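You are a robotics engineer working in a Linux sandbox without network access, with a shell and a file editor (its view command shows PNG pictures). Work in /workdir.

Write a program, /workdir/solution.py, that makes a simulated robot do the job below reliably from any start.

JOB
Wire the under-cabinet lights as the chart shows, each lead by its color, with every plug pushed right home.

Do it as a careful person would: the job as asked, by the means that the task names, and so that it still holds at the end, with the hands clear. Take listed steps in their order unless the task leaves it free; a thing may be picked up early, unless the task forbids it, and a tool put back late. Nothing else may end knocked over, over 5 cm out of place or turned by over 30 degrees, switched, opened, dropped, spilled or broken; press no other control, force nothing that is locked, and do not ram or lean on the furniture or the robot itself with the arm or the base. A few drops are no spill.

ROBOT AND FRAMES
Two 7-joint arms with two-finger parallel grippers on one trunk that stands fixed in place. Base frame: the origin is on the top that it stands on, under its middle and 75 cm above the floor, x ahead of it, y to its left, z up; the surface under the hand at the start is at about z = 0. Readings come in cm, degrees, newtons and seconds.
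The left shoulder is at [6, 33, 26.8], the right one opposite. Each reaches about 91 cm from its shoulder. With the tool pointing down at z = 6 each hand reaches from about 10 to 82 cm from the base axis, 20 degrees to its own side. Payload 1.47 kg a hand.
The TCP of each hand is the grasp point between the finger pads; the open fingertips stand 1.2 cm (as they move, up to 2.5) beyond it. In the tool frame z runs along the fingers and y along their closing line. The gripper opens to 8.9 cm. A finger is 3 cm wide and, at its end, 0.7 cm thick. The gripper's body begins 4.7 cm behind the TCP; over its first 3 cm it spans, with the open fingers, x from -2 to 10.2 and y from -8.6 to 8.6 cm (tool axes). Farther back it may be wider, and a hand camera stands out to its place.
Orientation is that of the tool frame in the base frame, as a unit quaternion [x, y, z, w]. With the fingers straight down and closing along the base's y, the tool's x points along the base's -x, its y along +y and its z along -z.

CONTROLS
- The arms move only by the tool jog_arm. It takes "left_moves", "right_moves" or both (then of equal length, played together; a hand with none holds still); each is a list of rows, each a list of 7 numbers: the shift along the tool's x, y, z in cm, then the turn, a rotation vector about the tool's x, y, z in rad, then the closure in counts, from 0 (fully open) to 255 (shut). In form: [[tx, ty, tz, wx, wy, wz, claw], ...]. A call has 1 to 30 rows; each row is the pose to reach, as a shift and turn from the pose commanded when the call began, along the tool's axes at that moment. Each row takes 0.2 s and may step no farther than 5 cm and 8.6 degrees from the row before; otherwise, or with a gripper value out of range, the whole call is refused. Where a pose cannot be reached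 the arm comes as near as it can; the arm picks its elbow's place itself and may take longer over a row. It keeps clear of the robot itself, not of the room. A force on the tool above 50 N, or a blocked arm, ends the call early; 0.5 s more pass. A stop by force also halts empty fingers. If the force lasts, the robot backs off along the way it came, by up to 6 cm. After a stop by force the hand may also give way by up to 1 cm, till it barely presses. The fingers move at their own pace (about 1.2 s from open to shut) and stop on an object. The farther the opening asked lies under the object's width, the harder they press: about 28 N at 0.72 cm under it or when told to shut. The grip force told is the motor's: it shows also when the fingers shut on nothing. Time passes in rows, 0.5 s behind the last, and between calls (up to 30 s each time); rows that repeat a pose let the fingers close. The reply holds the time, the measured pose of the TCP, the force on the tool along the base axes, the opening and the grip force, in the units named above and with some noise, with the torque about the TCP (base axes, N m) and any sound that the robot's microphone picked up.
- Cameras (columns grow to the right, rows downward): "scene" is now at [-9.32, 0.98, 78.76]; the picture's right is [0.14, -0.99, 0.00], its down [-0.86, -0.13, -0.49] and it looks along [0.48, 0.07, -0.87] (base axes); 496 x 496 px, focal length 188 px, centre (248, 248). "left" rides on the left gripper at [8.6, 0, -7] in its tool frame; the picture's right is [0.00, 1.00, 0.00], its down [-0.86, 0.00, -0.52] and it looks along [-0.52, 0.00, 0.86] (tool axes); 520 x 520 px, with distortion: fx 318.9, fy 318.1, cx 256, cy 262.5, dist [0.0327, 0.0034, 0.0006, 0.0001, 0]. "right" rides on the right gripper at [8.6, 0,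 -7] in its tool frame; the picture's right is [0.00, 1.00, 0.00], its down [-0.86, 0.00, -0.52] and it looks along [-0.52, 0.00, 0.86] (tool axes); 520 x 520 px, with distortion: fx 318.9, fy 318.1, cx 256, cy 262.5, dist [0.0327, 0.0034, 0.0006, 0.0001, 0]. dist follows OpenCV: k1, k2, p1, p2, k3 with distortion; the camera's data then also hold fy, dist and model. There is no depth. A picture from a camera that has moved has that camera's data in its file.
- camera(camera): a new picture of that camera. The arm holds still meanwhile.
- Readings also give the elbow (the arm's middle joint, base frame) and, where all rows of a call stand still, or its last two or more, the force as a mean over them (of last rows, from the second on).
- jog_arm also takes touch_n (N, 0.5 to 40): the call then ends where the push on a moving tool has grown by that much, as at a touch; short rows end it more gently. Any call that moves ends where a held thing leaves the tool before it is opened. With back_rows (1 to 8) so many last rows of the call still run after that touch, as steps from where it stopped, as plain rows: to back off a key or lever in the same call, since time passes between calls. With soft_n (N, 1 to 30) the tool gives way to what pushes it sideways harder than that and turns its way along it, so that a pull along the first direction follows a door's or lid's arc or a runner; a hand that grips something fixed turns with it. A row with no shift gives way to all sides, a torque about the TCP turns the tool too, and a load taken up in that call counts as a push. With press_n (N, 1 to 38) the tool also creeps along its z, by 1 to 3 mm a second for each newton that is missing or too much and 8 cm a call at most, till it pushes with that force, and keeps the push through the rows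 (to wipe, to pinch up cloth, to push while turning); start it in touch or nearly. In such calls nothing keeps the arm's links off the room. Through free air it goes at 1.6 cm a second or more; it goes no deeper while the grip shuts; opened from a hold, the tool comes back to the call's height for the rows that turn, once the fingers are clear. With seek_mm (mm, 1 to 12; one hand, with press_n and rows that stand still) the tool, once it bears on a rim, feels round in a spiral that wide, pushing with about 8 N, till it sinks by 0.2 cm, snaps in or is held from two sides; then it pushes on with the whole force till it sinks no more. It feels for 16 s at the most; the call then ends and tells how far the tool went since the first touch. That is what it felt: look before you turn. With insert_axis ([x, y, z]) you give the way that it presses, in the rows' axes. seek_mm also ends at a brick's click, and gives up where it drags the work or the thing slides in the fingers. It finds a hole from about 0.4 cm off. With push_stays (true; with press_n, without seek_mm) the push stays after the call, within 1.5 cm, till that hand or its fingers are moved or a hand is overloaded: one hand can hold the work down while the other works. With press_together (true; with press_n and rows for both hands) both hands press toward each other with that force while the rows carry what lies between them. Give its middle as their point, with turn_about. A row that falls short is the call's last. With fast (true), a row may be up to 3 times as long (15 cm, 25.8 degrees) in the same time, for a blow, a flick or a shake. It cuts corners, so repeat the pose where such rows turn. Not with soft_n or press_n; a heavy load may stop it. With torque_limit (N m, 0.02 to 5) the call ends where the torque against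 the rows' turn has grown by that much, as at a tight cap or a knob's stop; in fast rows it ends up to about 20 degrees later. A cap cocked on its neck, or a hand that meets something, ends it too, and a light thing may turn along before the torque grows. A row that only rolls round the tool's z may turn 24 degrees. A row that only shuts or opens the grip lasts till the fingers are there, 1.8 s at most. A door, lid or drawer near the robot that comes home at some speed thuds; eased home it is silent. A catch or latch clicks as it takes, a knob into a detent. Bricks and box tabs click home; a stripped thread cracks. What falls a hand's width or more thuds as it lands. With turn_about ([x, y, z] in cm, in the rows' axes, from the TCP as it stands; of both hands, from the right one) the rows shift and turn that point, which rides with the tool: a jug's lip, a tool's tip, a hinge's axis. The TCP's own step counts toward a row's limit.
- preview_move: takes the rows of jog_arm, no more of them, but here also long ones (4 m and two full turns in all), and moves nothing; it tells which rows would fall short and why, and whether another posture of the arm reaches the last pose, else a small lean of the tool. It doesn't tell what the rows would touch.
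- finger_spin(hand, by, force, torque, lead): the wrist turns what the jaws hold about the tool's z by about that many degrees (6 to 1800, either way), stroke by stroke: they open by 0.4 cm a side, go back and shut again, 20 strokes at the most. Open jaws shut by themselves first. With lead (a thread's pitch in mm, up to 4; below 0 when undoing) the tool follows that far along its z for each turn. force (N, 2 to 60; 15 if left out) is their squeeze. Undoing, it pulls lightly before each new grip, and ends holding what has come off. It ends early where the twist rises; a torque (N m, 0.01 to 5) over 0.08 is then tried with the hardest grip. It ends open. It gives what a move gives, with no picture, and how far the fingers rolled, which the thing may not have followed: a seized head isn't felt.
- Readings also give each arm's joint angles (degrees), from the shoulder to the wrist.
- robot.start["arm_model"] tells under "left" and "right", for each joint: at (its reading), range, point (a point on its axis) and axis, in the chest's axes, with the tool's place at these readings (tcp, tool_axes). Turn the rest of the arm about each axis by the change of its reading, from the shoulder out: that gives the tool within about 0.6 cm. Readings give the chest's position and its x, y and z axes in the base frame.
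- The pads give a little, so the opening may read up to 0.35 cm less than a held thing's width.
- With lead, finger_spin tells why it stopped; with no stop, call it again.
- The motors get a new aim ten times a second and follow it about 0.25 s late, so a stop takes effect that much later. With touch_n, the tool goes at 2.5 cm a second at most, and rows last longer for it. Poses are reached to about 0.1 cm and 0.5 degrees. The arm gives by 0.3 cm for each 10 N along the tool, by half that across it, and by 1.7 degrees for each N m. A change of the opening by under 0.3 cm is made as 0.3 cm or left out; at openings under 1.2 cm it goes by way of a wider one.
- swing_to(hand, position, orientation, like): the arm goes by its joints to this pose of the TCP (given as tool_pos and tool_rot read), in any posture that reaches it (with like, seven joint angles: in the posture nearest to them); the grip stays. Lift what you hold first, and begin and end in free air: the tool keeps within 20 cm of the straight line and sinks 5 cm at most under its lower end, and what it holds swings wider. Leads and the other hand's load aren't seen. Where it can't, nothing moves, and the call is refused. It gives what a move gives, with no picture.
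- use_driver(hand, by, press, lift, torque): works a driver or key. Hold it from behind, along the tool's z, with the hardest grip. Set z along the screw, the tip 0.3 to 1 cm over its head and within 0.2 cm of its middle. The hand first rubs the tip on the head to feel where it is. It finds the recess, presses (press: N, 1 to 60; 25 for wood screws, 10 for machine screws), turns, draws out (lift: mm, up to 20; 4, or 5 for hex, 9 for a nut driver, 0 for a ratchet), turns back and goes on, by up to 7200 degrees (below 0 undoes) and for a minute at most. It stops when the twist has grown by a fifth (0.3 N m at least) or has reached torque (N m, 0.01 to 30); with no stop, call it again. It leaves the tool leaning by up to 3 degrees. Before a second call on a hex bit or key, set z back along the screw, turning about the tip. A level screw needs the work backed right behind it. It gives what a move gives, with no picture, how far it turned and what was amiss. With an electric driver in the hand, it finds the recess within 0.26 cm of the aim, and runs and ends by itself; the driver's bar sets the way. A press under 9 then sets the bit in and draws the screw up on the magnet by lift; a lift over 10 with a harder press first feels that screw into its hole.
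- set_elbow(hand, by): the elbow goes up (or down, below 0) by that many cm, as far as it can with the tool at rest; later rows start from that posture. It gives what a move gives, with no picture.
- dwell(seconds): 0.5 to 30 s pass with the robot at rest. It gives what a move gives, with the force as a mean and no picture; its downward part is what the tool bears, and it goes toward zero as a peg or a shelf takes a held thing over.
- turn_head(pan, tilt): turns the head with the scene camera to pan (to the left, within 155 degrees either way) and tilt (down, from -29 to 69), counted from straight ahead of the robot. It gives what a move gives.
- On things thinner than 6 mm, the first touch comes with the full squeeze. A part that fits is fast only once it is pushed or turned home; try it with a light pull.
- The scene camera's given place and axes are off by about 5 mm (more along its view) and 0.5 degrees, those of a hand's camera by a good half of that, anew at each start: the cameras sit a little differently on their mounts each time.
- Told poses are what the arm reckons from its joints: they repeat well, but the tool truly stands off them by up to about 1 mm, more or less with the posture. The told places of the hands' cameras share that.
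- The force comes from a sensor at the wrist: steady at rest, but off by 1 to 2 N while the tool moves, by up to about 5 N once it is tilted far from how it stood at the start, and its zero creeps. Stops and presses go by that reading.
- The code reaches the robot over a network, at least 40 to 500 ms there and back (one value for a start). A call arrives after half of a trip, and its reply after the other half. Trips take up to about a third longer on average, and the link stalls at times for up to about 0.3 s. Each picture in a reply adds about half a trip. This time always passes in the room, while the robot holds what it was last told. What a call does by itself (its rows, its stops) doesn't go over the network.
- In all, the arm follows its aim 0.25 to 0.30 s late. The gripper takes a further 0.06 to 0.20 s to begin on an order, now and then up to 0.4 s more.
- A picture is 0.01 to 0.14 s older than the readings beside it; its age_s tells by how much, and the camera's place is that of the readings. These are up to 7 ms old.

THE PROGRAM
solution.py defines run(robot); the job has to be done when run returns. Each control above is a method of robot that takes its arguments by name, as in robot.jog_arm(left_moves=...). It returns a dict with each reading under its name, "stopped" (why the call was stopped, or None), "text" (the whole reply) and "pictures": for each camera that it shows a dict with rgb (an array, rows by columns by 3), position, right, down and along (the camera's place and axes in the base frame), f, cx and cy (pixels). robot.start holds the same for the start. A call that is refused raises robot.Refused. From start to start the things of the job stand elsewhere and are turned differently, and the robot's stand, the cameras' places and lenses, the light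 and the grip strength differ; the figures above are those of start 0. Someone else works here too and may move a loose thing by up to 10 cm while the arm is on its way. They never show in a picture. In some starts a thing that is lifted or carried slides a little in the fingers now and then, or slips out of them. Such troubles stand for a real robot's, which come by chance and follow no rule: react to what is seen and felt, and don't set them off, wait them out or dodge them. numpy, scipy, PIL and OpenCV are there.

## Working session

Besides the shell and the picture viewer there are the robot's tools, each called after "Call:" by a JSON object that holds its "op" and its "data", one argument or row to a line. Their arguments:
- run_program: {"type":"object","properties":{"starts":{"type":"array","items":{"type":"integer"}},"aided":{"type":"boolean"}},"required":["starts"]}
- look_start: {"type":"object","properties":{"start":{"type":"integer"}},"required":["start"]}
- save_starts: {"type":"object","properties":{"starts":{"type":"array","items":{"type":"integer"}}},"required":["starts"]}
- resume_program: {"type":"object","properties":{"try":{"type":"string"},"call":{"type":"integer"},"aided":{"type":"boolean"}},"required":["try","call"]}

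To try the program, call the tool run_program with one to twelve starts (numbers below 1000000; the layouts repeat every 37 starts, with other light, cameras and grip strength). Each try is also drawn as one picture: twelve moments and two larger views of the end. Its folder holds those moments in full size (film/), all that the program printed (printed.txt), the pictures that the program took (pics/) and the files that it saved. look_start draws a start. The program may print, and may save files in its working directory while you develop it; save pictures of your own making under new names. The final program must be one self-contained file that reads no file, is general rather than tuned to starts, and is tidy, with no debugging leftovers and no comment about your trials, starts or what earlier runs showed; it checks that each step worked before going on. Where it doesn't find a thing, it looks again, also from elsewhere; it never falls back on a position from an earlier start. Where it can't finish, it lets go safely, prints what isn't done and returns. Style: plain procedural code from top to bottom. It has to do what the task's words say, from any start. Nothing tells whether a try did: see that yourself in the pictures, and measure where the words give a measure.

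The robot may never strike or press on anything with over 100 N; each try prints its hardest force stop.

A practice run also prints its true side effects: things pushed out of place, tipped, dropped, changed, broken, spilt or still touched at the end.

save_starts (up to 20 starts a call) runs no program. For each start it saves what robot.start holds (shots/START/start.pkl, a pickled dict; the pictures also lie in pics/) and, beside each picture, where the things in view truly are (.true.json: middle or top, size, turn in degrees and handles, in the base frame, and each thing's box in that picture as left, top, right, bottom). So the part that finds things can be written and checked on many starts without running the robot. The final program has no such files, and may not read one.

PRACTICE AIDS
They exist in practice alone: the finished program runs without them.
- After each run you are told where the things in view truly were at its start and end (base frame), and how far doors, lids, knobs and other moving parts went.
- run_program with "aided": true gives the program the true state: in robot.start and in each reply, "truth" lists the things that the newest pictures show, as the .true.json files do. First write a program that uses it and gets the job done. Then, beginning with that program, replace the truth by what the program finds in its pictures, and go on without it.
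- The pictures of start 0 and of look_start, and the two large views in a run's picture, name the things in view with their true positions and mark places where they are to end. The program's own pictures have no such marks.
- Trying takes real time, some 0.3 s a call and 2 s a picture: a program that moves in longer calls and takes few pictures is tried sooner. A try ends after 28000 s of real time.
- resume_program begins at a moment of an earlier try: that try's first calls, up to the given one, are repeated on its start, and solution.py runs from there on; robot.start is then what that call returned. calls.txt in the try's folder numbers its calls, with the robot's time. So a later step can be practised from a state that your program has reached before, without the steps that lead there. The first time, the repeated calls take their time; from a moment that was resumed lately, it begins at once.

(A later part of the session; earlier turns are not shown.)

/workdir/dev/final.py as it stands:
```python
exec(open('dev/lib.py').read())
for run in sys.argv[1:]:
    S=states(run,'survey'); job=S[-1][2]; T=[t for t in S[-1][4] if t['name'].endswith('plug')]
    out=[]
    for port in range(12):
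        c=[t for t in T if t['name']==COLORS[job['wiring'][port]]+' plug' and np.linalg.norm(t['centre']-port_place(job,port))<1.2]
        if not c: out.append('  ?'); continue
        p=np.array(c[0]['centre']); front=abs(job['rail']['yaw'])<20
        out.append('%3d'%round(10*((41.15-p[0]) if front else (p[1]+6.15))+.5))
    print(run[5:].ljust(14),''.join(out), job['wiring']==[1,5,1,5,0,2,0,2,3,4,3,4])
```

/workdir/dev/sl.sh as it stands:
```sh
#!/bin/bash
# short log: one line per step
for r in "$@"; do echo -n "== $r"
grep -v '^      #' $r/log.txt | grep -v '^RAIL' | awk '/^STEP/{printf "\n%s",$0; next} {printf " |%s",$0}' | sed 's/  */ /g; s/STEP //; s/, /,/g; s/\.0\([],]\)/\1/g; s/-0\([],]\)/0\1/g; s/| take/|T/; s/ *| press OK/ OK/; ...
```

Call:
{"op": "run_program", "data": {
  "starts": [168,171,40,44,52,63,68,71,205,208],
  "aided": true
}}

```text
start 168: the program ran to its end; ended at 1168 s after 458 calls; force stops 0; side effects: none; picture: runs/019_start168/film.png
truly, at the start (base frame, cm): black lead middle [51.8, 15.0, 0.2]; black plug middle [72.6, 11.5, 0.6], turned -99.0 degrees; black plug middle [31.0, 18.4, 0.6], turned 81.0 degrees; yellow lead middle [43.9, 13.1, 0.2]; yellow plug middle [64.8, 10.1, 0.6], turned -98.0 degrees; yellow plug middle [23.0, 16.0, 0.6], turned 82.0 degrees; red lead middle [63.7, 6.5, 0.2]; red plug middle [84.7, 4.9, 0.6], turned -94.0 degrees; red plug middle [42.7, 8.1, 0.6], turned 86.0 degrees; green lead middle [49.7, 4.0, 0.2]; green plug middle [70.8, 3.1, 0.6], turned -92.0 degrees; green plug middle [28.7, 4.8, 0.6], turned 88.0 degrees; blue lead middle [60.0, -5.7, 0.2]; blue plug middle [81.0, -5.6, 0.6], turned -90.0 degrees; blue plug middle [38.9, -5.7, 0.6], turned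 90.0 degrees; purple lead middle [49.9, -2.1, 0.2]
truly, at the end (base frame, cm): red lead middle [51.7, 4.3, 2.0]; red plug middle [45.6, -6.2, 4.2], turned 180.0 degrees; green lead middle [48.6, 3.9, 1.3]; green plug middle [52.5, -6.1, 4.1], turned 179.0 degrees; green plug middle [41.9, -6.2, 4.2], turned -180.0 degrees; blue lead middle [36.4, 3.6, 2.0]; blue plug middle [38.1, -6.1, 4.2], turned 109.0 degrees; blue plug middle [27.5, -6.2, 4.2], turned -173.0 degrees; purple lead middle [29.1, 2.8, 2.5]; purple plug middle [19.2, -6.2, 4.2], turned -180.0 degrees; purple plug middle [34.4, -6.1, 4.3], turned 4.0 degrees; wiring chart middle [58.4, -28.4, 13.3], turned 179.0 degrees
All twelve plugs are home as the chart shows.
steps 18 none 0 failed 0

start 171: the program ran to its end; ended at 1324 s after 534 calls; force stops 0; side effects: none; picture: runs/019_start171/film.png
truly, at the start (base frame, cm): black lead middle [47.9, 18.1, 0.2]; black plug middle [68.6, 14.1, 0.6], turned -101.0 degrees; black plug middle [27.2, 22.1, 0.6], turned 79.0 degrees; yellow lead middle [41.9, 8.5, 0.2]; yellow plug middle [63.0, 9.1, 0.6], turned -88.0 degrees; yellow plug middle [20.9, 7.9, 0.6], turned 92.0 degrees; red lead middle [52.6, 11.8, 0.2]; red plug middle [73.4, 9.0, 0.6], turned -98.0 degrees; red plug middle [31.7, 14.6, 0.6], turned 82.0 degrees; green lead middle [45.3, 3.4, 0.2]; green plug middle [24.2, 3.0, 0.6], turned 91.0 degrees; blue lead middle [60.5, 1.3, 0.2]; blue plug middle [81.6, 1.2, 0.6], turned -90.0 degrees; blue plug middle [39.4, 1.5, 0.6], turned 90.0 degrees; purple lead middle [39.9, -1.2, 0.2]; purple plug middle [61.0, -1.3, 0.6], turned -90.0 degrees
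truly, at the end (base frame, cm): red lead middle [52.4, 4.4, 2.0]; red plug middle [45.6, -6.2, 4.2], turned -180.0 degrees; green lead middle [46.6, 3.8, 2.0]; green plug middle [52.5, -6.1, 4.2], turned 180.0 degrees; green plug middle [41.9, -6.1, 4.2], turned -179.0 degrees; blue lead middle [35.3, 2.2, 2.5]; blue plug middle [27.5, -6.1, 4.2], turned 2.0 degrees; blue plug middle [38.1, -6.2, 4.2], turned -2.0 degrees; purple lead middle [27.3, 4.2, 1.7]; purple plug middle [19.2, -6.2, 4.2], turned -180.0 degrees; purple plug middle [34.4, -6.1, 4.2], turned 180.0 degrees; wiring chart middle [60.0, -27.3, 13.3], turned -179.0 degrees
All twelve plugs are home as the chart shows.
steps 23 none 0 failed 2

start 40: the program ran to its end; ended at 1062 s after 426 calls; force stops 0; side effects: none; picture: runs/019_start40/film.png
truly, at the start (base frame, cm): black lead middle [19.9, 7.1, 0.2]; black plug middle [18.6, 28.1, 0.6], turned 4.0 degrees; black plug middle [21.2, -14.0, 0.6], turned -177.0 degrees; yellow lead middle [22.3, -10.7, 0.2]; yellow plug middle [22.9, 10.4, 0.6], turned -1.0 degrees; yellow plug middle [21.8, -31.8, 0.6], turned 179.0 degrees; red lead middle [29.1, -3.8, 0.2]; red plug middle [30.8, 17.2, 0.6], turned -5.0 degrees; red plug middle [27.3, -24.8, 0.6], turned 175.0 degrees; green lead middle [31.5, -11.0, 0.2]; green plug middle [31.8, 10.1, 0.6], turned -3.0 degrees; green plug middle [32.1, -32.0, 0.6], turned -177.0 degrees; blue lead middle [37.9, 0.1, 0.2]; blue plug middle [40.8, 20.9, 0.6], turned -9.0 degrees; blue plug middle [35.2, -20.8, 0.6], turned 172.0 degrees; purple lead middle [39.0, -8.2, 0.2]
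truly, at the end (base frame, cm): black lead middle [30.4, 14.3, 1.8]; black plug middle [41.2, 8.4, 4.2], turned -89.0 degrees; yellow lead middle [30.9, 20.7, 1.8]; yellow plug middle [41.2, 28.5, 4.2], turned -90.0 degrees; yellow plug middle [41.2, 12.3, 4.2], turned -90.0 degrees; red lead middle [30.5, -2.5, 2.1]; red plug middle [41.2, -9.4, 4.2], turned -90.0 degrees; red plug middle [41.2, 4.7, 4.2], turned -90.0 degrees; green lead middle [30.5, -7.8, 1.9]; green plug middle [41.2, -2.5, 4.2], turned 88.0 degrees; green plug middle [41.2, -13.1, 4.2], turned 99.0 degrees; blue lead middle [30.7, -24.7, 2.3]; blue plug middle [41.2, -16.9, 4.2], turned -91.0 degrees; blue plug middle [41.2, -27.5, 4.2], turned -90.0 degrees; purple lead middle [30.7, -28.6, 1.8]; purple plug middle [41.2, -20.6, 4.2], turned -90.0 degrees
All twelve plugs are home as the chart shows.
steps 18 none 0 failed 0

start 44: the program ran to its end; ended at 1106 s after 439 calls; force stops 0; side effects: none; picture: runs/019_start44/film.png
truly, at the start (base frame, cm): black lead middle [22.5, 1.2, 0.2]; black plug middle [23.8, 22.2, 0.6], turned -3.0 degrees; yellow lead middle [24.9, -15.4, 0.2]; yellow plug middle [28.3, 5.4, 0.6], turned -9.0 degrees; red lead middle [24.2, -5.9, 0.2]; red plug middle [27.9, 14.8, 0.6], turned -11.0 degrees; green lead middle [32.1, -12.0, 0.2]; green plug middle [32.0, 9.1, 0.6], turned 1.0 degrees; green plug middle [32.5, -33.0, 0.6], turned -179.0 degrees; blue lead middle [36.4, -4.4, 0.2]; blue plug middle [40.3, 15.5, 0.6], turned 8.0 degrees; blue plug middle [33.9, -24.4, 0.6], turned -170.0 degrees; purple lead middle [38.2, -11.1, 0.3]; purple plug middle [36.3, 9.7, 0.6], turned 12.0 degrees; purple plug middle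 [37.4, -32.1, 0.6], turned -179.0 degrees; wiring chart middle [62.2, -16.2, 13.3], turned -88.0 degrees
truly, at the end (base frame, cm): black lead middle [30.4, 9.0, 2.0]; black plug middle [41.2, 14.5, 4.2], turned -92.0 degrees; black plug middle [41.2, 3.4, 4.2], turned -88.0 degrees; yellow lead middle [30.9, 15.5, 1.7]; yellow plug middle [41.2, 23.5, 4.2], turned -90.0 degrees; yellow plug middle [41.2, 7.3, 4.2], turned -90.0 degrees; red lead middle [30.5, -7.8, 2.1]; red plug middle [41.2, -14.4, 4.2], turned -90.0 degrees; red plug middle [41.1, -0.4, 4.3], turned -88.0 degrees; green lead middle [30.5, -12.4, 1.6]; green plug middle [41.2, -18.1, 4.2], turned -90.0 degrees; blue lead middle [30.4, -27.9, 2.2]; blue plug middle [41.1, -32.5, 4.2], turned -91.0 degrees; blue plug middle [41.2, -21.9, 4.2], turned -90.0 degrees; purple lead middle [30.7, -33.1, 1.8]; purple plug middle [41.2, -25.6, 4.2], turned -90.0 degrees
All twelve plugs are home as the chart shows.
steps 20 none 1 failed 0

start 52: the program ran to its end; ended at 1216 s after 466 calls; force stops 0; side effects: none; picture: runs/019_start52/film.png
truly, at the start (base frame, cm): black lead middle [16.2, -14.4, 0.2]; yellow lead middle [22.8, -16.1, 0.2]; yellow plug middle [17.8, 4.4, 0.6], turned 14.0 degrees; red lead middle [27.6, -6.4, 0.2]; red plug middle [27.9, 14.7, 0.6], turned -1.0 degrees; red plug middle [27.4, -27.4, 0.6], turned 179.0 degrees; green lead middle [29.0, -24.8, 0.2]; green plug middle [29.6, -3.7, 0.6], turned -2.0 degrees; blue lead middle [36.7, -10.0, 0.2]; blue plug middle [38.1, 11.1, 0.6], turned -4.0 degrees; blue plug middle [35.3, -31.0, 0.6], turned 176.0 degrees; purple lead middle [40.4, -14.3, 0.2]; purple plug middle [41.3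, 6.7, 0.6], turned -2.0 degrees; purple plug middle [39.6, -35.4, 0.6], turned 178.0 degrees; wiring chart middle [63.5, -10.2, 13.3], turned -89.0 degrees
truly, at the end (base frame, cm): black lead middle [30.6, 3.5, 2.1]; black plug middle [41.2, -1.5, 4.2], turned 90.0 degrees; black plug middle [41.2, 9.5, 4.2], turned 89.0 degrees; yellow lead middle [30.9, 10.8, 1.7]; yellow plug middle [41.2, 18.5, 4.2], turned -90.0 degrees; yellow plug middle [41.2, 2.3, 4.2], turned -90.0 degrees; red lead middle [30.6, -12.0, 1.9]; red plug middle [41.2, -19.4, 4.2], turned -90.0 degrees; red plug middle [41.1, -5.3, 4.2], turned -89.0 degrees; green lead middle [30.4, -18.0, 1.9]; green plug middle [41.2, -23.1, 4.2], turned -89.0 degrees; blue lead middle [30.5, -30.9, 2.3]; blue plug middle [41.2, -37.5, 4.2], turned -90.0 degrees; blue plug middle [41.2, -26.9, 4.2], turned -90.0 degrees; purple lead middle [30.9, -37.0, 2.9]; purple plug middle [41.2, -30.6, 4.2], turned -90.0 degrees
All twelve plugs are home as the chart shows.
steps 21 none 0 failed 0

start 63: the program ran to its end; ended at 1043 s after 403 calls; force stops 0; side effects: none; picture: runs/019_start63/film.png
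truly, at the start (base frame, cm): black lead middle [23.7, 10.8, 0.2]; black plug middle [26.3, 31.7, 0.6], turned -7.0 degrees; black plug middle [21.2, -10.1, 0.6], turned 173.0 degrees; yellow lead middle [24.9, -7.4, 0.6]; yellow plug middle [31.9, 11.9, 0.6], turned 147.0 degrees; yellow plug middle [23.3, -28.3, 0.6], turned -3.0 degrees; red lead middle [27.2, 3.0, 0.2]; red plug middle [28.1, 24.1, 0.6], turned -2.0 degrees; red plug middle [26.2, -18.1, 0.6], turned 177.0 degrees; green lead middle [30.8, -4.7, 0.2]; green plug middle [29.4, 16.3, 0.6], turned 4.0 degrees; green plug middle [32.1, -25.8, 0.6], turned -176.0 degrees; blue lead middle [36.6, -3.3, 0.2]; blue plug middle [33.5, 17.4, 0.6], turned 0.0 degrees; blue plug middle [39.9, -24.1, 0.6], turned -174.0 degrees; purple lead middle [35.4, -13.8, 0.3]
truly, at the end (base frame, cm): black lead middle [30.5, 14.4, 1.8]; black plug middle [41.2, 8.5, 4.2], turned -90.0 degrees; yellow lead middle [30.9, 21.0, 1.8]; yellow plug middle [41.2, 12.3, 4.2], turned -90.0 degrees; red lead middle [30.5, -2.3, 2.2]; red plug middle [41.2, -9.4, 4.2], turned -90.0 degrees; red plug middle [41.2, 4.7, 4.2], turned -90.0 degrees; green lead middle [30.6, -7.4, 1.7]; green plug middle [41.2, -2.5, 4.2], turned -90.0 degrees; green plug middle [41.2, -13.1, 4.2], turned -89.0 degrees; blue lead middle [31.9, -20.6, 2.3]; blue plug middle [41.1, -16.9, 4.2], turned -89.0 degrees; blue plug middle [41.1, -27.4, 4.1], turned -92.0 degrees; purple lead middle [30.7, -26.7, 2.8]; purple plug middle [41.2, -35.8, 4.2], turned -89.0 degrees; purple plug middle [41.2, -20.6, 4.2], turned -90.0 degrees
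All twelve plugs are home as the chart shows.
steps 17 none 0 failed 0

start 68: the program ran to its end; ended at 1004 s after 402 calls; force stops 0; side effects: none; picture: runs/019_start68/film.png
truly, at the start (base frame, cm): black lead middle [18.1, 2.9, 0.3]; black plug middle [19.5, 23.9, 0.6], turned -4.0 degrees; black plug middle [17.1, -18.1, 0.6], turned 178.0 degrees; yellow lead middle [19.7, -3.8, 0.2]; yellow plug middle [25.3, 16.1, 0.6], turned -14.0 degrees; yellow plug middle [11.8, -22.8, 0.6], turned 167.0 degrees; red lead middle [25.6, 5.0, 0.2]; red plug middle [23.3, 26.0, 0.6], turned 6.0 degrees; red plug middle [27.9, -15.9, 0.6], turned -174.0 degrees; green lead middle [34.1, -18.6, 0.2]; green plug middle [24.7, 0.1, 0.6], turned 34.0 degrees; green plug middle [40.0, -38.7, 0.6], turned -167.0 degrees; blue lead middle [30.3, 5.0, 0.3]; blue plug middle [28.2, 25.9, 0.6], turned 7.0 degrees; blue plug middle [32.6, -16.0, 0.7], turned -171.0 degrees; purple lead middle [34.7, -6.1, 0.2]
truly, at the end (base frame, cm): black lead middle [30.3, 14.4, 1.9]; black plug middle [41.2, 8.5, 4.2], turned -89.0 degrees; yellow lead middle [30.8, 20.6, 1.8]; yellow plug middle [41.1, 12.3, 4.3], turned -92.0 degrees; red lead middle [30.5, -2.7, 2.2]; red plug middle [41.2, -9.4, 4.2], turned -89.0 degrees; red plug middle [41.2, 4.7, 4.2], turned -90.0 degrees; green lead middle [30.5, -6.7, 1.9]; green plug middle [41.2, -13.1, 4.2], turned -90.0 degrees; green plug middle [41.2, -2.5, 4.2], turned -90.0 degrees; blue lead middle [30.4, -22.3, 1.9]; blue plug middle [41.2, -27.5, 4.2], turned -90.0 degrees; blue plug middle [41.2, -16.9, 4.2], turned -90.0 degrees; purple lead middle [30.7, -28.2, 1.8]; purple plug middle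 [41.2, -35.8, 4.2], turned -90.0 degrees; purple plug middle [41.2, -20.6, 4.2], turned -89.0 degrees
All twelve plugs are home as the chart shows.
steps 17 none 0 failed 0

start 71: the program ran to its end; ended at 1180 s after 465 calls; force stops 0; side effects: none; picture: runs/019_start71/film.png
truly, at the start (base frame, cm): black lead middle [19.5, 6.8, 0.2]; black plug middle [22.7, 27.7, 0.6], turned -9.0 degrees; black plug middle [16.3, -14.0, 0.6], turned 171.0 degrees; yellow lead middle [24.6, -7.9, 0.2]; yellow plug middle [23.0, 13.1, 0.6], turned 4.0 degrees; yellow plug middle [26.2, -28.9, 0.6], turned -176.0 degrees; red lead middle [28.0, -0.3, 0.4]; red plug middle [31.4, 20.2, 0.6], turned -3.0 degrees; red plug middle [18.9, -18.8, 0.6], turned 139.0 degrees; green lead middle [28.3, -17.1, 0.3]; green plug middle [24.7, 3.6, 0.6], turned 12.0 degrees; green plug middle [29.7, -38.1, 0.6], turned 179.0 degrees; blue lead middle [41.0, 6.3, 0.2]; blue plug middle [41.2, 27.4, 0.6], turned -1.0 degrees; blue plug middle [40.7, -14.8, 0.6], turned 179.0 degrees; purple lead middle [39.1, -4.4, 0.2]
truly, at the end (base frame, cm): black lead middle [30.5, 14.7, 1.8]; black plug middle [41.2, 8.5, 4.2], turned -90.0 degrees; yellow lead middle [30.7, 20.7, 1.6]; yellow plug middle [41.1, 12.3, 4.1], turned -89.0 degrees; red lead middle [31.8, 0.4, 1.4]; red plug middle [41.2, -9.4, 4.2], turned -91.0 degrees; red plug middle [41.2, 4.7, 4.1], turned -90.0 degrees; green lead middle [30.4, -8.4, 1.9]; green plug middle [41.2, -13.1, 4.2], turned -90.0 degrees; green plug middle [41.2, -2.5, 4.2], turned -89.0 degrees; blue lead middle [30.7, -22.5, 2.8]; blue plug middle [41.1, -16.9, 4.2], turned -90.0 degrees; blue plug middle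 [41.1, -27.5, 4.2], turned -91.0 degrees; purple lead middle [30.5, -28.0, 3.3]; purple plug middle [41.2, -35.8, 4.2], turned -90.0 degrees; purple plug middle [41.1, -20.6, 4.3], turned -89.0 degrees
All twelve plugs are home as the chart shows.
steps 21 none 0 failed 0

start 205: the program ran to its end; ended at 1170 s after 450 calls; force stops 0; side effects: none; picture: runs/019_start205/film.png
truly, at the start (base frame, cm): black lead middle [51.8, 15.0, 0.2]; black plug middle [72.6, 11.5, 0.6], turned -99.0 degrees; black plug middle [31.0, 18.4, 0.6], turned 81.0 degrees; yellow lead middle [43.9, 13.1, 0.2]; yellow plug middle [64.8, 10.1, 0.6], turned -98.0 degrees; red lead middle [63.7, 6.5, 0.2]; red plug middle [84.7, 4.9, 0.6], turned -94.0 degrees; red plug middle [42.7, 8.1, 0.6], turned 86.0 degrees; green lead middle [49.7, 4.0, 0.2]; green plug middle [70.8, 3.1, 0.6], turned -92.0 degrees; green plug middle [28.7, 4.8, 0.6], turned 88.0 degrees; blue lead middle [60.0, -5.7, 0.2]; blue plug middle [81.0, -5.6, 0.6], turned -90.0 degrees; blue plug middle [38.9, -5.7, 0.6], turned 90.0 degrees; purple lead middle [49.9, -2.1, 0.2]; purple plug middle [70.9, -3.5, 0.6], turned -94.0 degrees
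truly, at the end (base frame, cm): red lead middle [53.3, 4.3, 1.8]; red plug middle [45.6, -6.1, 4.2], turned -180.0 degrees; green lead middle [46.9, 4.5, 1.7]; green plug middle [52.5, -6.1, 4.2], turned -180.0 degrees; green plug middle [41.9, -6.2, 4.2], turned -180.0 degrees; blue lead middle [32.5, 4.7, 2.0]; blue plug middle [38.1, -6.2, 4.2], turned -179.0 degrees; blue plug middle [27.5, -6.1, 4.3], turned 179.0 degrees; purple lead middle [27.6, 4.3, 1.9]; purple plug middle [34.4, -6.1, 4.2], turned 180.0 degrees; purple plug middle [19.2, -6.2, 4.2], turned -180.0 degrees; wiring chart middle [58.4, -28.4, 13.3], turned 179.0 degrees
All twelve plugs are home as the chart shows.
steps 18 none 0 failed 0

start 208: the program ran to its end; ended at 1441 s after 533 calls; force stops 0; side effects: none; picture: runs/019_start208/film.png
truly, at the start (base frame, cm): black lead middle [47.9, 18.1, 0.2]; black plug middle [68.6, 14.1, 0.6], turned -101.0 degrees; black plug middle [27.2, 22.1, 0.6], turned 79.0 degrees; yellow lead middle [41.9, 8.5, 0.2]; yellow plug middle [63.0, 9.1, 0.6], turned -88.0 degrees; yellow plug middle [20.9, 7.9, 0.6], turned 92.0 degrees; red lead middle [52.6, 11.8, 0.2]; red plug middle [73.4, 9.0, 0.6], turned -98.0 degrees; red plug middle [31.7, 14.6, 0.6], turned 82.0 degrees; green lead middle [45.3, 3.4, 0.2]; green plug middle [66.4, 3.8, 0.6], turned -89.0 degrees; green plug middle [24.2, 3.0, 0.6], turned 91.0 degrees; blue lead middle [60.5, 1.3, 0.2]; blue plug middle [81.6, 1.2, 0.6], turned -90.0 degrees; blue plug middle [39.4, 1.5, 0.6], turned 90.0 degrees; purple lead middle [39.9, -1.2, 0.2]
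truly, at the end (base frame, cm): red lead middle [51.7, 4.2, 1.9]; red plug middle [45.6, -6.1, 4.2], turned -180.0 degrees; green lead middle [48.9, 4.1, 1.9]; green plug middle [52.5, -6.1, 4.2], turned 178.0 degrees; green plug middle [41.9, -6.2, 4.2], turned -179.0 degrees; blue lead middle [34.6, -0.4, 3.1]; blue plug middle [38.1, -6.1, 4.3], turned -173.0 degrees; blue plug middle [27.5, -6.2, 4.2], turned 176.0 degrees; purple lead middle [27.2, 4.2, 1.8]; purple plug middle [19.2, -6.1, 4.2], turned -179.0 degrees; purple plug middle [34.4, -6.1, 4.2], turned -180.0 degrees; wiring chart middle [60.0, -27.3, 13.3], turned -179.0 degrees
All twelve plugs are home as the chart shows.
steps 21 none 0 failed 3
```

```bash
cd /workdir && python dev/final.py runs/019_* ; python dev/swivel.py runs/019_* ; bash dev/sl.sh runs/019_start171 runs/019_start208 runs/019_start44
```

```text
019_start168     1  1  1  1  1  1  0  0  1  ?  0  ? True
019_start171     1  1  1  1  1  1  0  1  0  ?  1  ? True
019_start205     1  1  1  1  1  1  1  0  0  ?  1  ? True
019_start208     1  1  1  1  1  1  1  0  1  ?  0  ? True
019_start40      0  0  0  0  0  0  0  0  0  ?  0  ? True
019_start44      0  0  0  0  1  0  0  0  0  ?  1  ? True
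019_start52      0  0  0  0  1  1  0  0  0  ?  0  ? True
019_start63      0  0  0  0  0  0  0  0  1  ?  1  ? True
019_start68      0  0  1  0  0  0  0  0  0  ?  0  ? True
019_start71      0  0  1  0  0  0  0  0  1  ?  1  ? True
019_start168  max swivel low   35 at 26 r p90 21 any 179 J1max 94 swings 35 chart 16 at 410 
019_start171  max swivel low   35 at 414 r p90 13 any 173 J1max 97 swings 41 chart 16 at 180 
019_start205  max swivel low   26 at 339 r p90 16 any 31 J1max 79 swings 33 chart 16 at 126 
019_start208  max swivel low   42 at 416 r p90 25 any 175 J1max 93 swings 34 chart 14 at 416 
019_start40   max swivel low  -35 at 273 l p90 11 any 60 J1max 94 swings 5 
019_start44   max swivel low   25 at 80 r p90 13 any 47 J1max 71 swings 3 
019_start52   max swivel low   45 at 398 r p90 9 any 45 J1max 141 swings 4 
019_start63   max swivel low  -22 at 312 r p90 17 any 26 J1max 60 swings 4 
019_start68   max swivel low  -25 at 249 l p90 9 any 46 J1max 78 swings 5 
019_start71   max swivel low  -28 at 251 l p90 12 any 48 J1max 82 swings 3 
== runs/019_start171
35 p13 purple side l [60,-1] 0 -> 11 L[42,22] |T 2.59 OK | @ [0,-1] -54
61 p18 purple side r [41,21] -3 -> 9 |T 2.98 | down [24,16]
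77 p21 purple side r [24,16] -16 -> 9 |T 2.6 OK
98 p26 green side l [25,3] -180 -> 7 L[66,21] |T 2.61 OK | @ [0,0] -46
124 p31 green side l [65,20] 2 -> 5 |T 2.57 OK
147 p36 blue side l [40,2] -180 -> 10 L[50,22] |T 2.86 | down [47,3] | STOP 157 touch
165 p39 blue side l [43,2] 174 -> 10 L[50,22] |T 2.95 2.35 FAILED
178 p42 blue cord l [48,1] 347 -> [64,4] |T 2.67 0.29 
196 p45 blue cord l [63,5] 323 -> [46,2] |T 2.86 0.24 
214 p48 blue side l [43,5] 110 -> 10 L[50,22] |T 2.96 | down [38,3] | STOP 223 touch
231 p51 blue side r [43,5] 110 -> [38,3] |T 3.04 
247 p54 blue side r [39,3] 134 -> 10 L[63,0] |T 2.95 2.4 FAILED
259 p57 blue cord l [64,1] 352 -> [59,5] |T 2.64 0.24 
277 p60 blue side l [63,4] -5 -> 10 L[50,22] |T 2.72 OK | @ [-1,2] -42
303 p65 blue side l [49,24] 9 -> 8 |T 2.59 OK
326 p70 red side l [32,15] 171 -> 6 L[70,21] |T 2.64 OK | @ [0,0] -43
352 p75 red side l [69,20] 5 -> 4 |T 2.66 OK
375 p80 yellow side l [62,9] -4 -> 2 L[37,14] |T 2.59 OK | @ [5,0] 54
401 p85 yellow side r [43,14] -159 -> 0 |T 2.65 OK
425 p90 black side l [68,14] -10 -> 3 L[37,18] |T 2.62 OK | @ [3,1] 40
451 p95 black side r [41,19] 178 -> 1 |T 2.62 OK
488 p104 check [1,3,7] [[18,17],[16,14,11],[14,15,-10,13,11],[11,10,10,9]] | seated 1 | shove 0.08 | seated 3 1.21 | shove 0.07 | seated 7 1.23 | shove 0.33
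533 p110 check [] [[20,17],[12,11,10],[9,11,9,10,10],[13,10,10,9]]
== runs/019_start208
35 p13 purple side l [60,-1] 0 -> 11 L[42,22] |T 2.58 OK | @ [1,-1] -47
61 p18 purple side r [42,21] 4 -> 9 |T 2.95 | down [24,16]
77 p21 purple side r [24,16] -13 -> 9 |T 2.56 OK
98 p26 green side l [25,3] 180 -> 7 L[66,21] |T 2.61 OK | @ [0,0] -41
124 p31 green side l [65,21] 7 -> 5 |T 2.67 1.19 OK
147 p36 blue side l [40,1] -178 -> 10 L[50,22] |T 2.84 | down [47,3] | STOP 157 touch
165 p39 blue side l [43,2] 177 -> 10 L[50,22] |T 2.95 2.44 FAILED
178 p42 blue cord l [48,1] 356 -> [64,4] |T 2.64 0.26 
196 p45 blue side r [60,5] 163 -> 10 L[63,0] |T 3.01 1.19 | down [63,3]
214 p48 blue side r [62,5] 165 -> 10 L[63,0] |T 2.98 1.19 | down [51,3]
233 p51 blue side l [51,3] -169 -> 10 L[50,22] |T 2.68 OK | @ [0,-4] 7
260 p56 blue side r [50,17] 58 -> 8 |T 3.03 OK
281 p61 red side l [33,14] 172 -> 6 L[70,21] |T 2.61 OK | @ [0,0] -42
307 p66 red side l [69,20] 6 -> 4 |T 2.63 1.19 OK
330 p71 yellow side l [62,9] 2 -> 2 L[37,14] |T 2.67 OK | @ [5,1] 48
356 p76 yellow side r [42,15] -165 -> 0 |T 2.6 | shove 0.06 | shove 0.16 | press FAILED [-31.19,-2.42,6.04] 1.25 | shove 0.08 | shove 0.29 | press FAILED [-31.15,-2.36,6.09] 1.25 | down [36,14]
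401 p83 yellow side r [36,13] -171 -> 0 |T 2.6 |H [0,-0.4] -15 true [0,-0.4] -14 OK
425 p88 black side l [68,14] -10 -> 3 L[37,18] |T 2.68 OK | @ [4,0] 52
451 p93 black side r [42,18] -170 -> 1 |T 2.66 1.19 OK
488 p102 check [1,3,7] [[12,12],[7,6,5],[8,-15,8,6],[12,11,10]] | seated 1 1.19 | shove 0.07 | seated 3 | shove 0.05 | seated 7 1.25 | shove 0.29
532 p108 check [] [[9,11],[6,4,2],[9,9,10,10],[9,9,8]]
== runs/019_start44
33 p14 purple side r [37,-31] -90 -> 11 L[30,-7] |T 2.63 OK | @ [-1,-3] -40
57 p19 purple side r [29,-10] 68 -> 9 |T 2.58 OK
78 p24 green side r [32,-32] -90 -> 7 L[18,10] |T 2.63 OK | @ [0,-2] -42
103 p29 green side r [18,7] 87 -> 5 |T 2.6 |H [0.2,-0.1] 10 true [-0.1,0.2] 7 OK
124 p34 blue side r [34,-23] -80 -> 10 L[34,3] | closer NONE 
131 p37 blue ends l [40,16] 0 -> [33,20] |T 2.77 1.32 
147 p40 blue side r [31,19] 168 -> 10 L[34,3] |T 2.65 OK | @ [6,1] -34
171 p45 blue ends l [40,3] 0 -> [32,-1] |T 2.73 | STOP 179 touch
186 p48 blue cord r [36,0] 428 -> [27,-4] |T 2.64 0.24 
202 p51 blue side r [31,-1] 22 -> 8 |T 2.66 OK
223 p56 red side l [28,14] 80 -> 6 L[30,20] |T 2.63 OK | @ [-1,-2] -36
247 p61 red side r [29,17] 72 -> 4 |T 2.63 OK
268 p66 yellow side l [28,5] 75 -> 0 L[20,-6] |T 2.59 OK | @ [1,3] 58
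293 p71 yellow side l [21,-2] -68 -> 2 |T 2.99 | down [29,4]
309 p74 yellow side r [29,3] -37 -> 2 |T 2.63 OK
330 p79 black side r [23,22] 86 -> 1 L[26,-18] |T 2.57 |H [-0.1,-0.2] 6 true [-0.2,-0.1] 4 OK | @ [1,-2] 24
354 p84 black side l [27,-19] -90 -> 3 |T 3.0 | down [22,-17]
370 p87 black side l [23,-17] -90 -> 3 |T 2.61 OK
404 p96 check [1,3] [[5,6],[6,4,0],[7,10,8,8,7],[9,8,8]] | seated 1 | shove 0.13 | seated 3 1.25 | shove 0.13
438 p102 check [] [[1,4],[7,5,4],[5,9,8,9,8],[14,11,11]]
```

View /workdir/runs/019_start208/film.png

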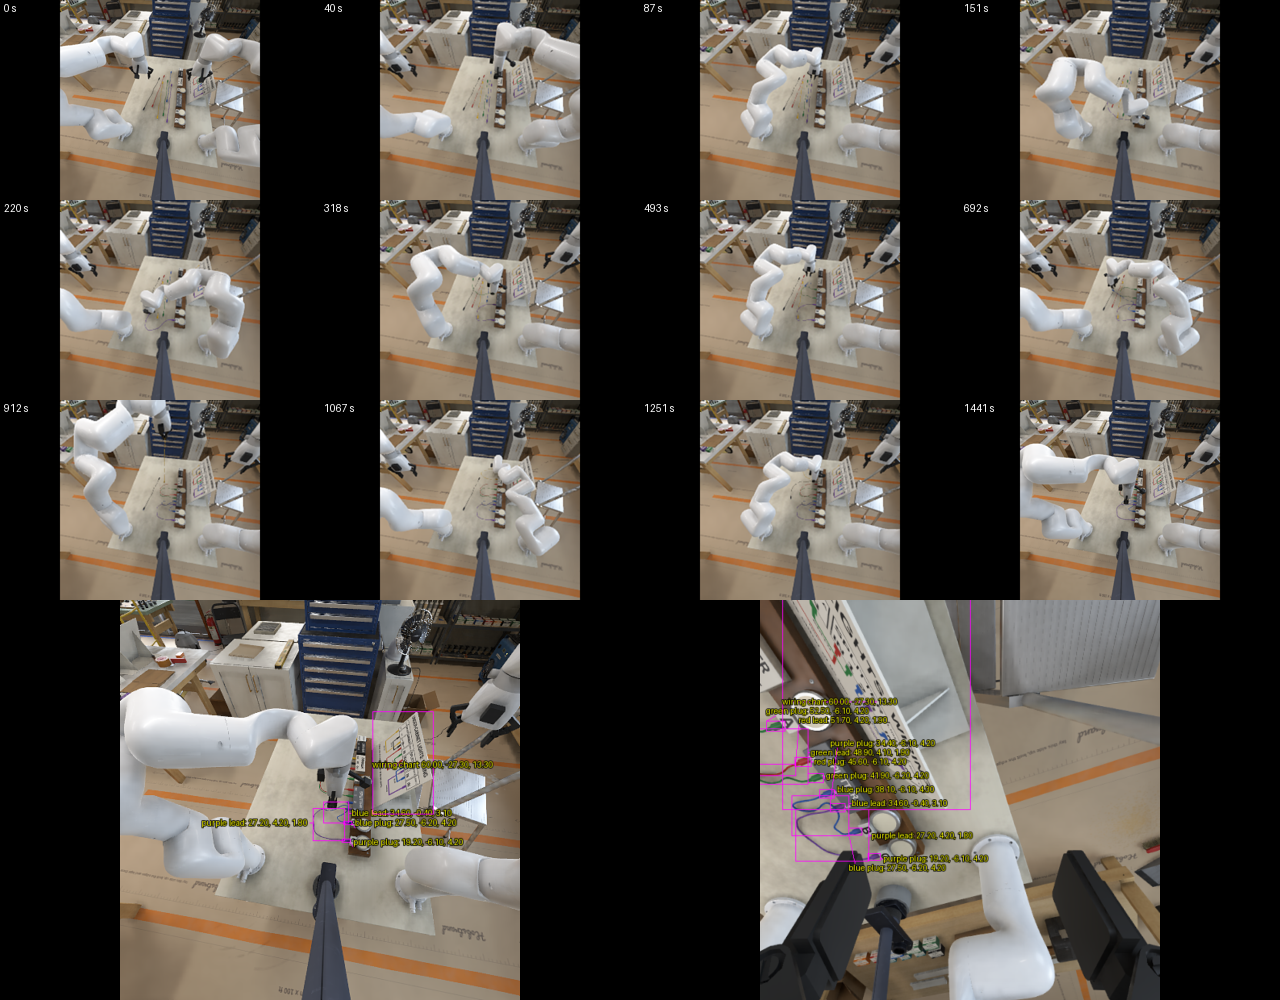

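```bash
cd /workdir && cat dev/final.py; cat src/*.py > /tmp/final.py; python - <<'E'
import ast,re,collections
src=open('/tmp/final.py').read()
tree=ast.parse(src)
defs=[]
for n in tree.body:
    if isinstance(n,ast.FunctionDef): defs.append(n.name)
    elif isinstance(n,ast.Assign):
        for t in n.targets:
            defs+= [x.id for x in ast.walk(t) if isinstance(x,ast.Name)]
    elif isinstance(n,(ast.Import,ast.ImportFrom)): defs+=[a.asname or a.name for a in n.names]
uses=collections.Counter(x.id for x in ast.walk(tree) if isinstance(x,ast.Name) and isinstance(x.ctx,ast.Load))
print('unused',[d for d in defs if not uses[d]])
print('dups',[d for d,c in collections.Counter(defs).items() if c>1])
for f in ast.walk(tree):
    if isinstance(f,ast.FunctionDef):
        st={x.id for x in ast.walk(f) if isinstance(x,ast.Name) and isinstance(x.ctx,ast.Store)}|{a.arg for a in f.args.args}
        ld={x.id for x in ast.walk(f) if isinstance(x,ast.Name) and isinstance(x.ctx,ast.Load)}
        if st-ld-{'_'}: print('unused local',f.name,st-ld-{'_'})
        sh=st&set(defs)
        if sh: print('shadows',f.name,sh)
L=src.split('\n')
print('lines',len(L),'>120:',sum(len(l)>120 for l in L),'>130:',sum(len(l)>130 for l in L),'max',max(map(len,L)))
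for i,l in enumerate(L,1):
    if len(l)>120: print(i,len(l))
print([m.start() for m in re.finditer(r'\n\n\n\n',src)])
E
```

```text
exec(open('dev/lib.py').read())
for run in sys.argv[1:]:
    S=states(run,'survey'); job=S[-1][2]; T=[t for t in S[-1][4] if t['name'].endswith('plug')]
    out=[]
    for port in range(12):
        c=[t for t in T if t['name']==COLORS[job['wiring'][port]]+' plug' and np.linalg.norm(t['centre']-port_place(job,port))<1.2]
        if not c: out.append('  ?'); continue
        p=np.array(c[0]['centre']); front=abs(job['rail']['yaw'])<20
        out.append('%3d'%round(10*((41.15-p[0]) if front else (p[1]+6.15))+.5))
    print(run[5:].ljust(14),''.join(out), job['wiring']==[1,5,1,5,0,2,0,2,3,4,3,4])
unused ['run']
dups []
lines 1163 >120: 26 >130: 6 max 135
213 123
255 133
259 122
269 123
285 127
363 123
391 130
480 121
502 125
523 122
525 134
530 121
585 123
586 135
588 130
603 130
738 125
762 123
787 124
804 135
826 126
889 123
933 132
1067 132
1090 129
1119 129
[15101]
```

```bash
cd /workdir && cp -r src old/src_019 && awk 'length>120{print FILENAME":"FNR": "$0}' src/*.py; tail -c 200 src/30_rail.py | cat -A | tail -4; head -4 src/35_ports.py | cat -A
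```

```text
src/20_motion.py:89:         moves = {hand + "_moves": [row(starts[hand], pose, job["opening"][hand]) for pose in ways[hand]] for hand in goals}
src/20_motion.py:131:     like = [-SIDE[hand] * bearing(position - shoulder(hand)), -20, 0, 120, 0, 80, SIDE[hand] * wrist_turn(hand, position, angles[0])]
src/20_motion.py:135:                                                    orientation=reading[hand + "_tool_rot"], like=[float(x) for x in like])
src/20_motion.py:145:     if move(job, hand, at_height(shoulder(hand) + 38 * heading(turn * SIDE[hand]), z), (20 * SIDE[hand], 0, 0)) and behind:
src/20_motion.py:161:     return in_base_frame(dict(picture, tool=tool, fingers=0.16 if job["opening"][hand] == OPEN else 0.09), job["errors"][hand])
src/35_ports.py:34:     shade = np.log(np.max([p["rgb"].mean(2) / np.percentile(p["rgb"], 80) for p in pictures], 0) + 0.15).astype(np.float32)
src/35_ports.py:62:         tips = [10 * (project(in_tool_frame(views[hand][0], errors[hand]), corner) - pixel) for hand, corner, pixel in fingertips]
src/50_table.py:38:     points = from_rail(job["rail"], *np.meshgrid(np.arange(*lengthwise, cell), np.arange(*crosswise, cell)), PLUG_RADIUS)
src/50_table.py:60:     radius = np.interp(u, [-3.0, -PLUG_HALF, PLUG_BACK - 0.05, PLUG_BACK + 0.05, PLUG_SHOULDER - 0.05, PLUG_SHOULDER + 0.05],
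src/50_table.py:81:                          options={"initial_simplex": first + np.eye(4, 3) * [0.3, 0.3, 8], "xatol": 0.03, "fatol": 0.001})
src/50_table.py:83:         ways = [{"color": color, "position": at_height(fit.x, PLUG_RADIUS), "yaw": wrap(fit.x[2]), "score": -fit.fun} for fit in fits]
src/50_table.py:88:     return [plug for i, plug in enumerate(plugs) if all(span(plug["position"] - p["position"]) > 1.1 for p in plugs[:i])]
src/50_table.py:143:         u, v, w = along + 0.6 * offset * np.sign(along), (0.58 + offset) * np.sin(around), (0.58 + offset) * np.cos(around)
src/50_table.py:144:         shades.append(sample(camera, shade, np.stack(np.broadcast_arrays(ahead + u * cos + w * sin, v, deep - u * sin + w * cos), -1)))
src/50_table.py:146:     unlikely = 0.25 * np.hypot(ahead - expected[0], deep - expected[2] + 1.3 * np.abs(sin)) + 0.015 * np.minimum(np.abs(pitch), 4)
src/50_table.py:161:             fronts[port] = t[0, 16] + 0.05 * np.minimum.accumulate(np.clip(profile, 0, 1)).sum() if body.max() > 0.45 else -np.inf
src/60_plan.py:134:     cost += 0.4 * np.clip(to_rail(rail, spots)[1] + 10, 0, None) + 0.6 * np.clip(5 - span(spots - plug["position"]), 0, None)
src/60_plan.py:158:                     cost += 0.01 * (span(grip["position"] - shoulder(hand)) + span(port_place(job, port) - shoulder(hand)))
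src/60_plan.py:183:             steps.append(dict(seated_grip(job, filled[0]), hand=hand, port=filled[0], landing=landing, cost=6 + 0.5 * cost))
src/60_plan.py:200:     """The steps that would bring one lead on. Leads cornered at the rail come first, then begun ones, then the nearest to the rail."""
src/60_plan.py:222:     steps = [step for color in range(len(COLORS)) if ports_of(job, color)[1] for step in lead_steps(job, table, plugs, color)]
src/70_act.py:57:     """Take what is held to the step's open place, above the loops of plugged leads, lower it onto the table and let go."""
src/70_act.py:101:             and move(job, hand, *in_air(hand, at_height(above, HANGING - 7), rail["yaw"]), step=1.0, within=4) and holds(job, hand))
src/80_main.py:61:     jog(job, {hand: aim(hand, *pointing_at(hand, from_rail(rail, -s * SIDE[hand], t), HIGH, rail["yaw"])) for hand in SIDE}, hold=2)
src/80_main.py:84:         job["filled"] = {port for port in job["plugged"] if max((seen[port] for seen in fronts if port in seen), default=0) > -1}
src/80_main.py:113:     hand = min((hand for hand in SIDE if serves(job, hand, port)), key=lambda hand: span(port_place(job, port) - shoulder(hand)))
e):$
    _, rail = match_rail(picture, np.array([45.0, 0.0, 0.0]), np.arange(-180, 180, 3.0), 36, 0.75)$
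    return match_rail(picture, rail["origin"], rail["yaw"] + np.arange(-3, 3.1, 0.25), 3, 0.25)$
$
$
$
def peak(scores):$
    """The highest score and its place as (column, row), to a fraction of a cell."""$
```

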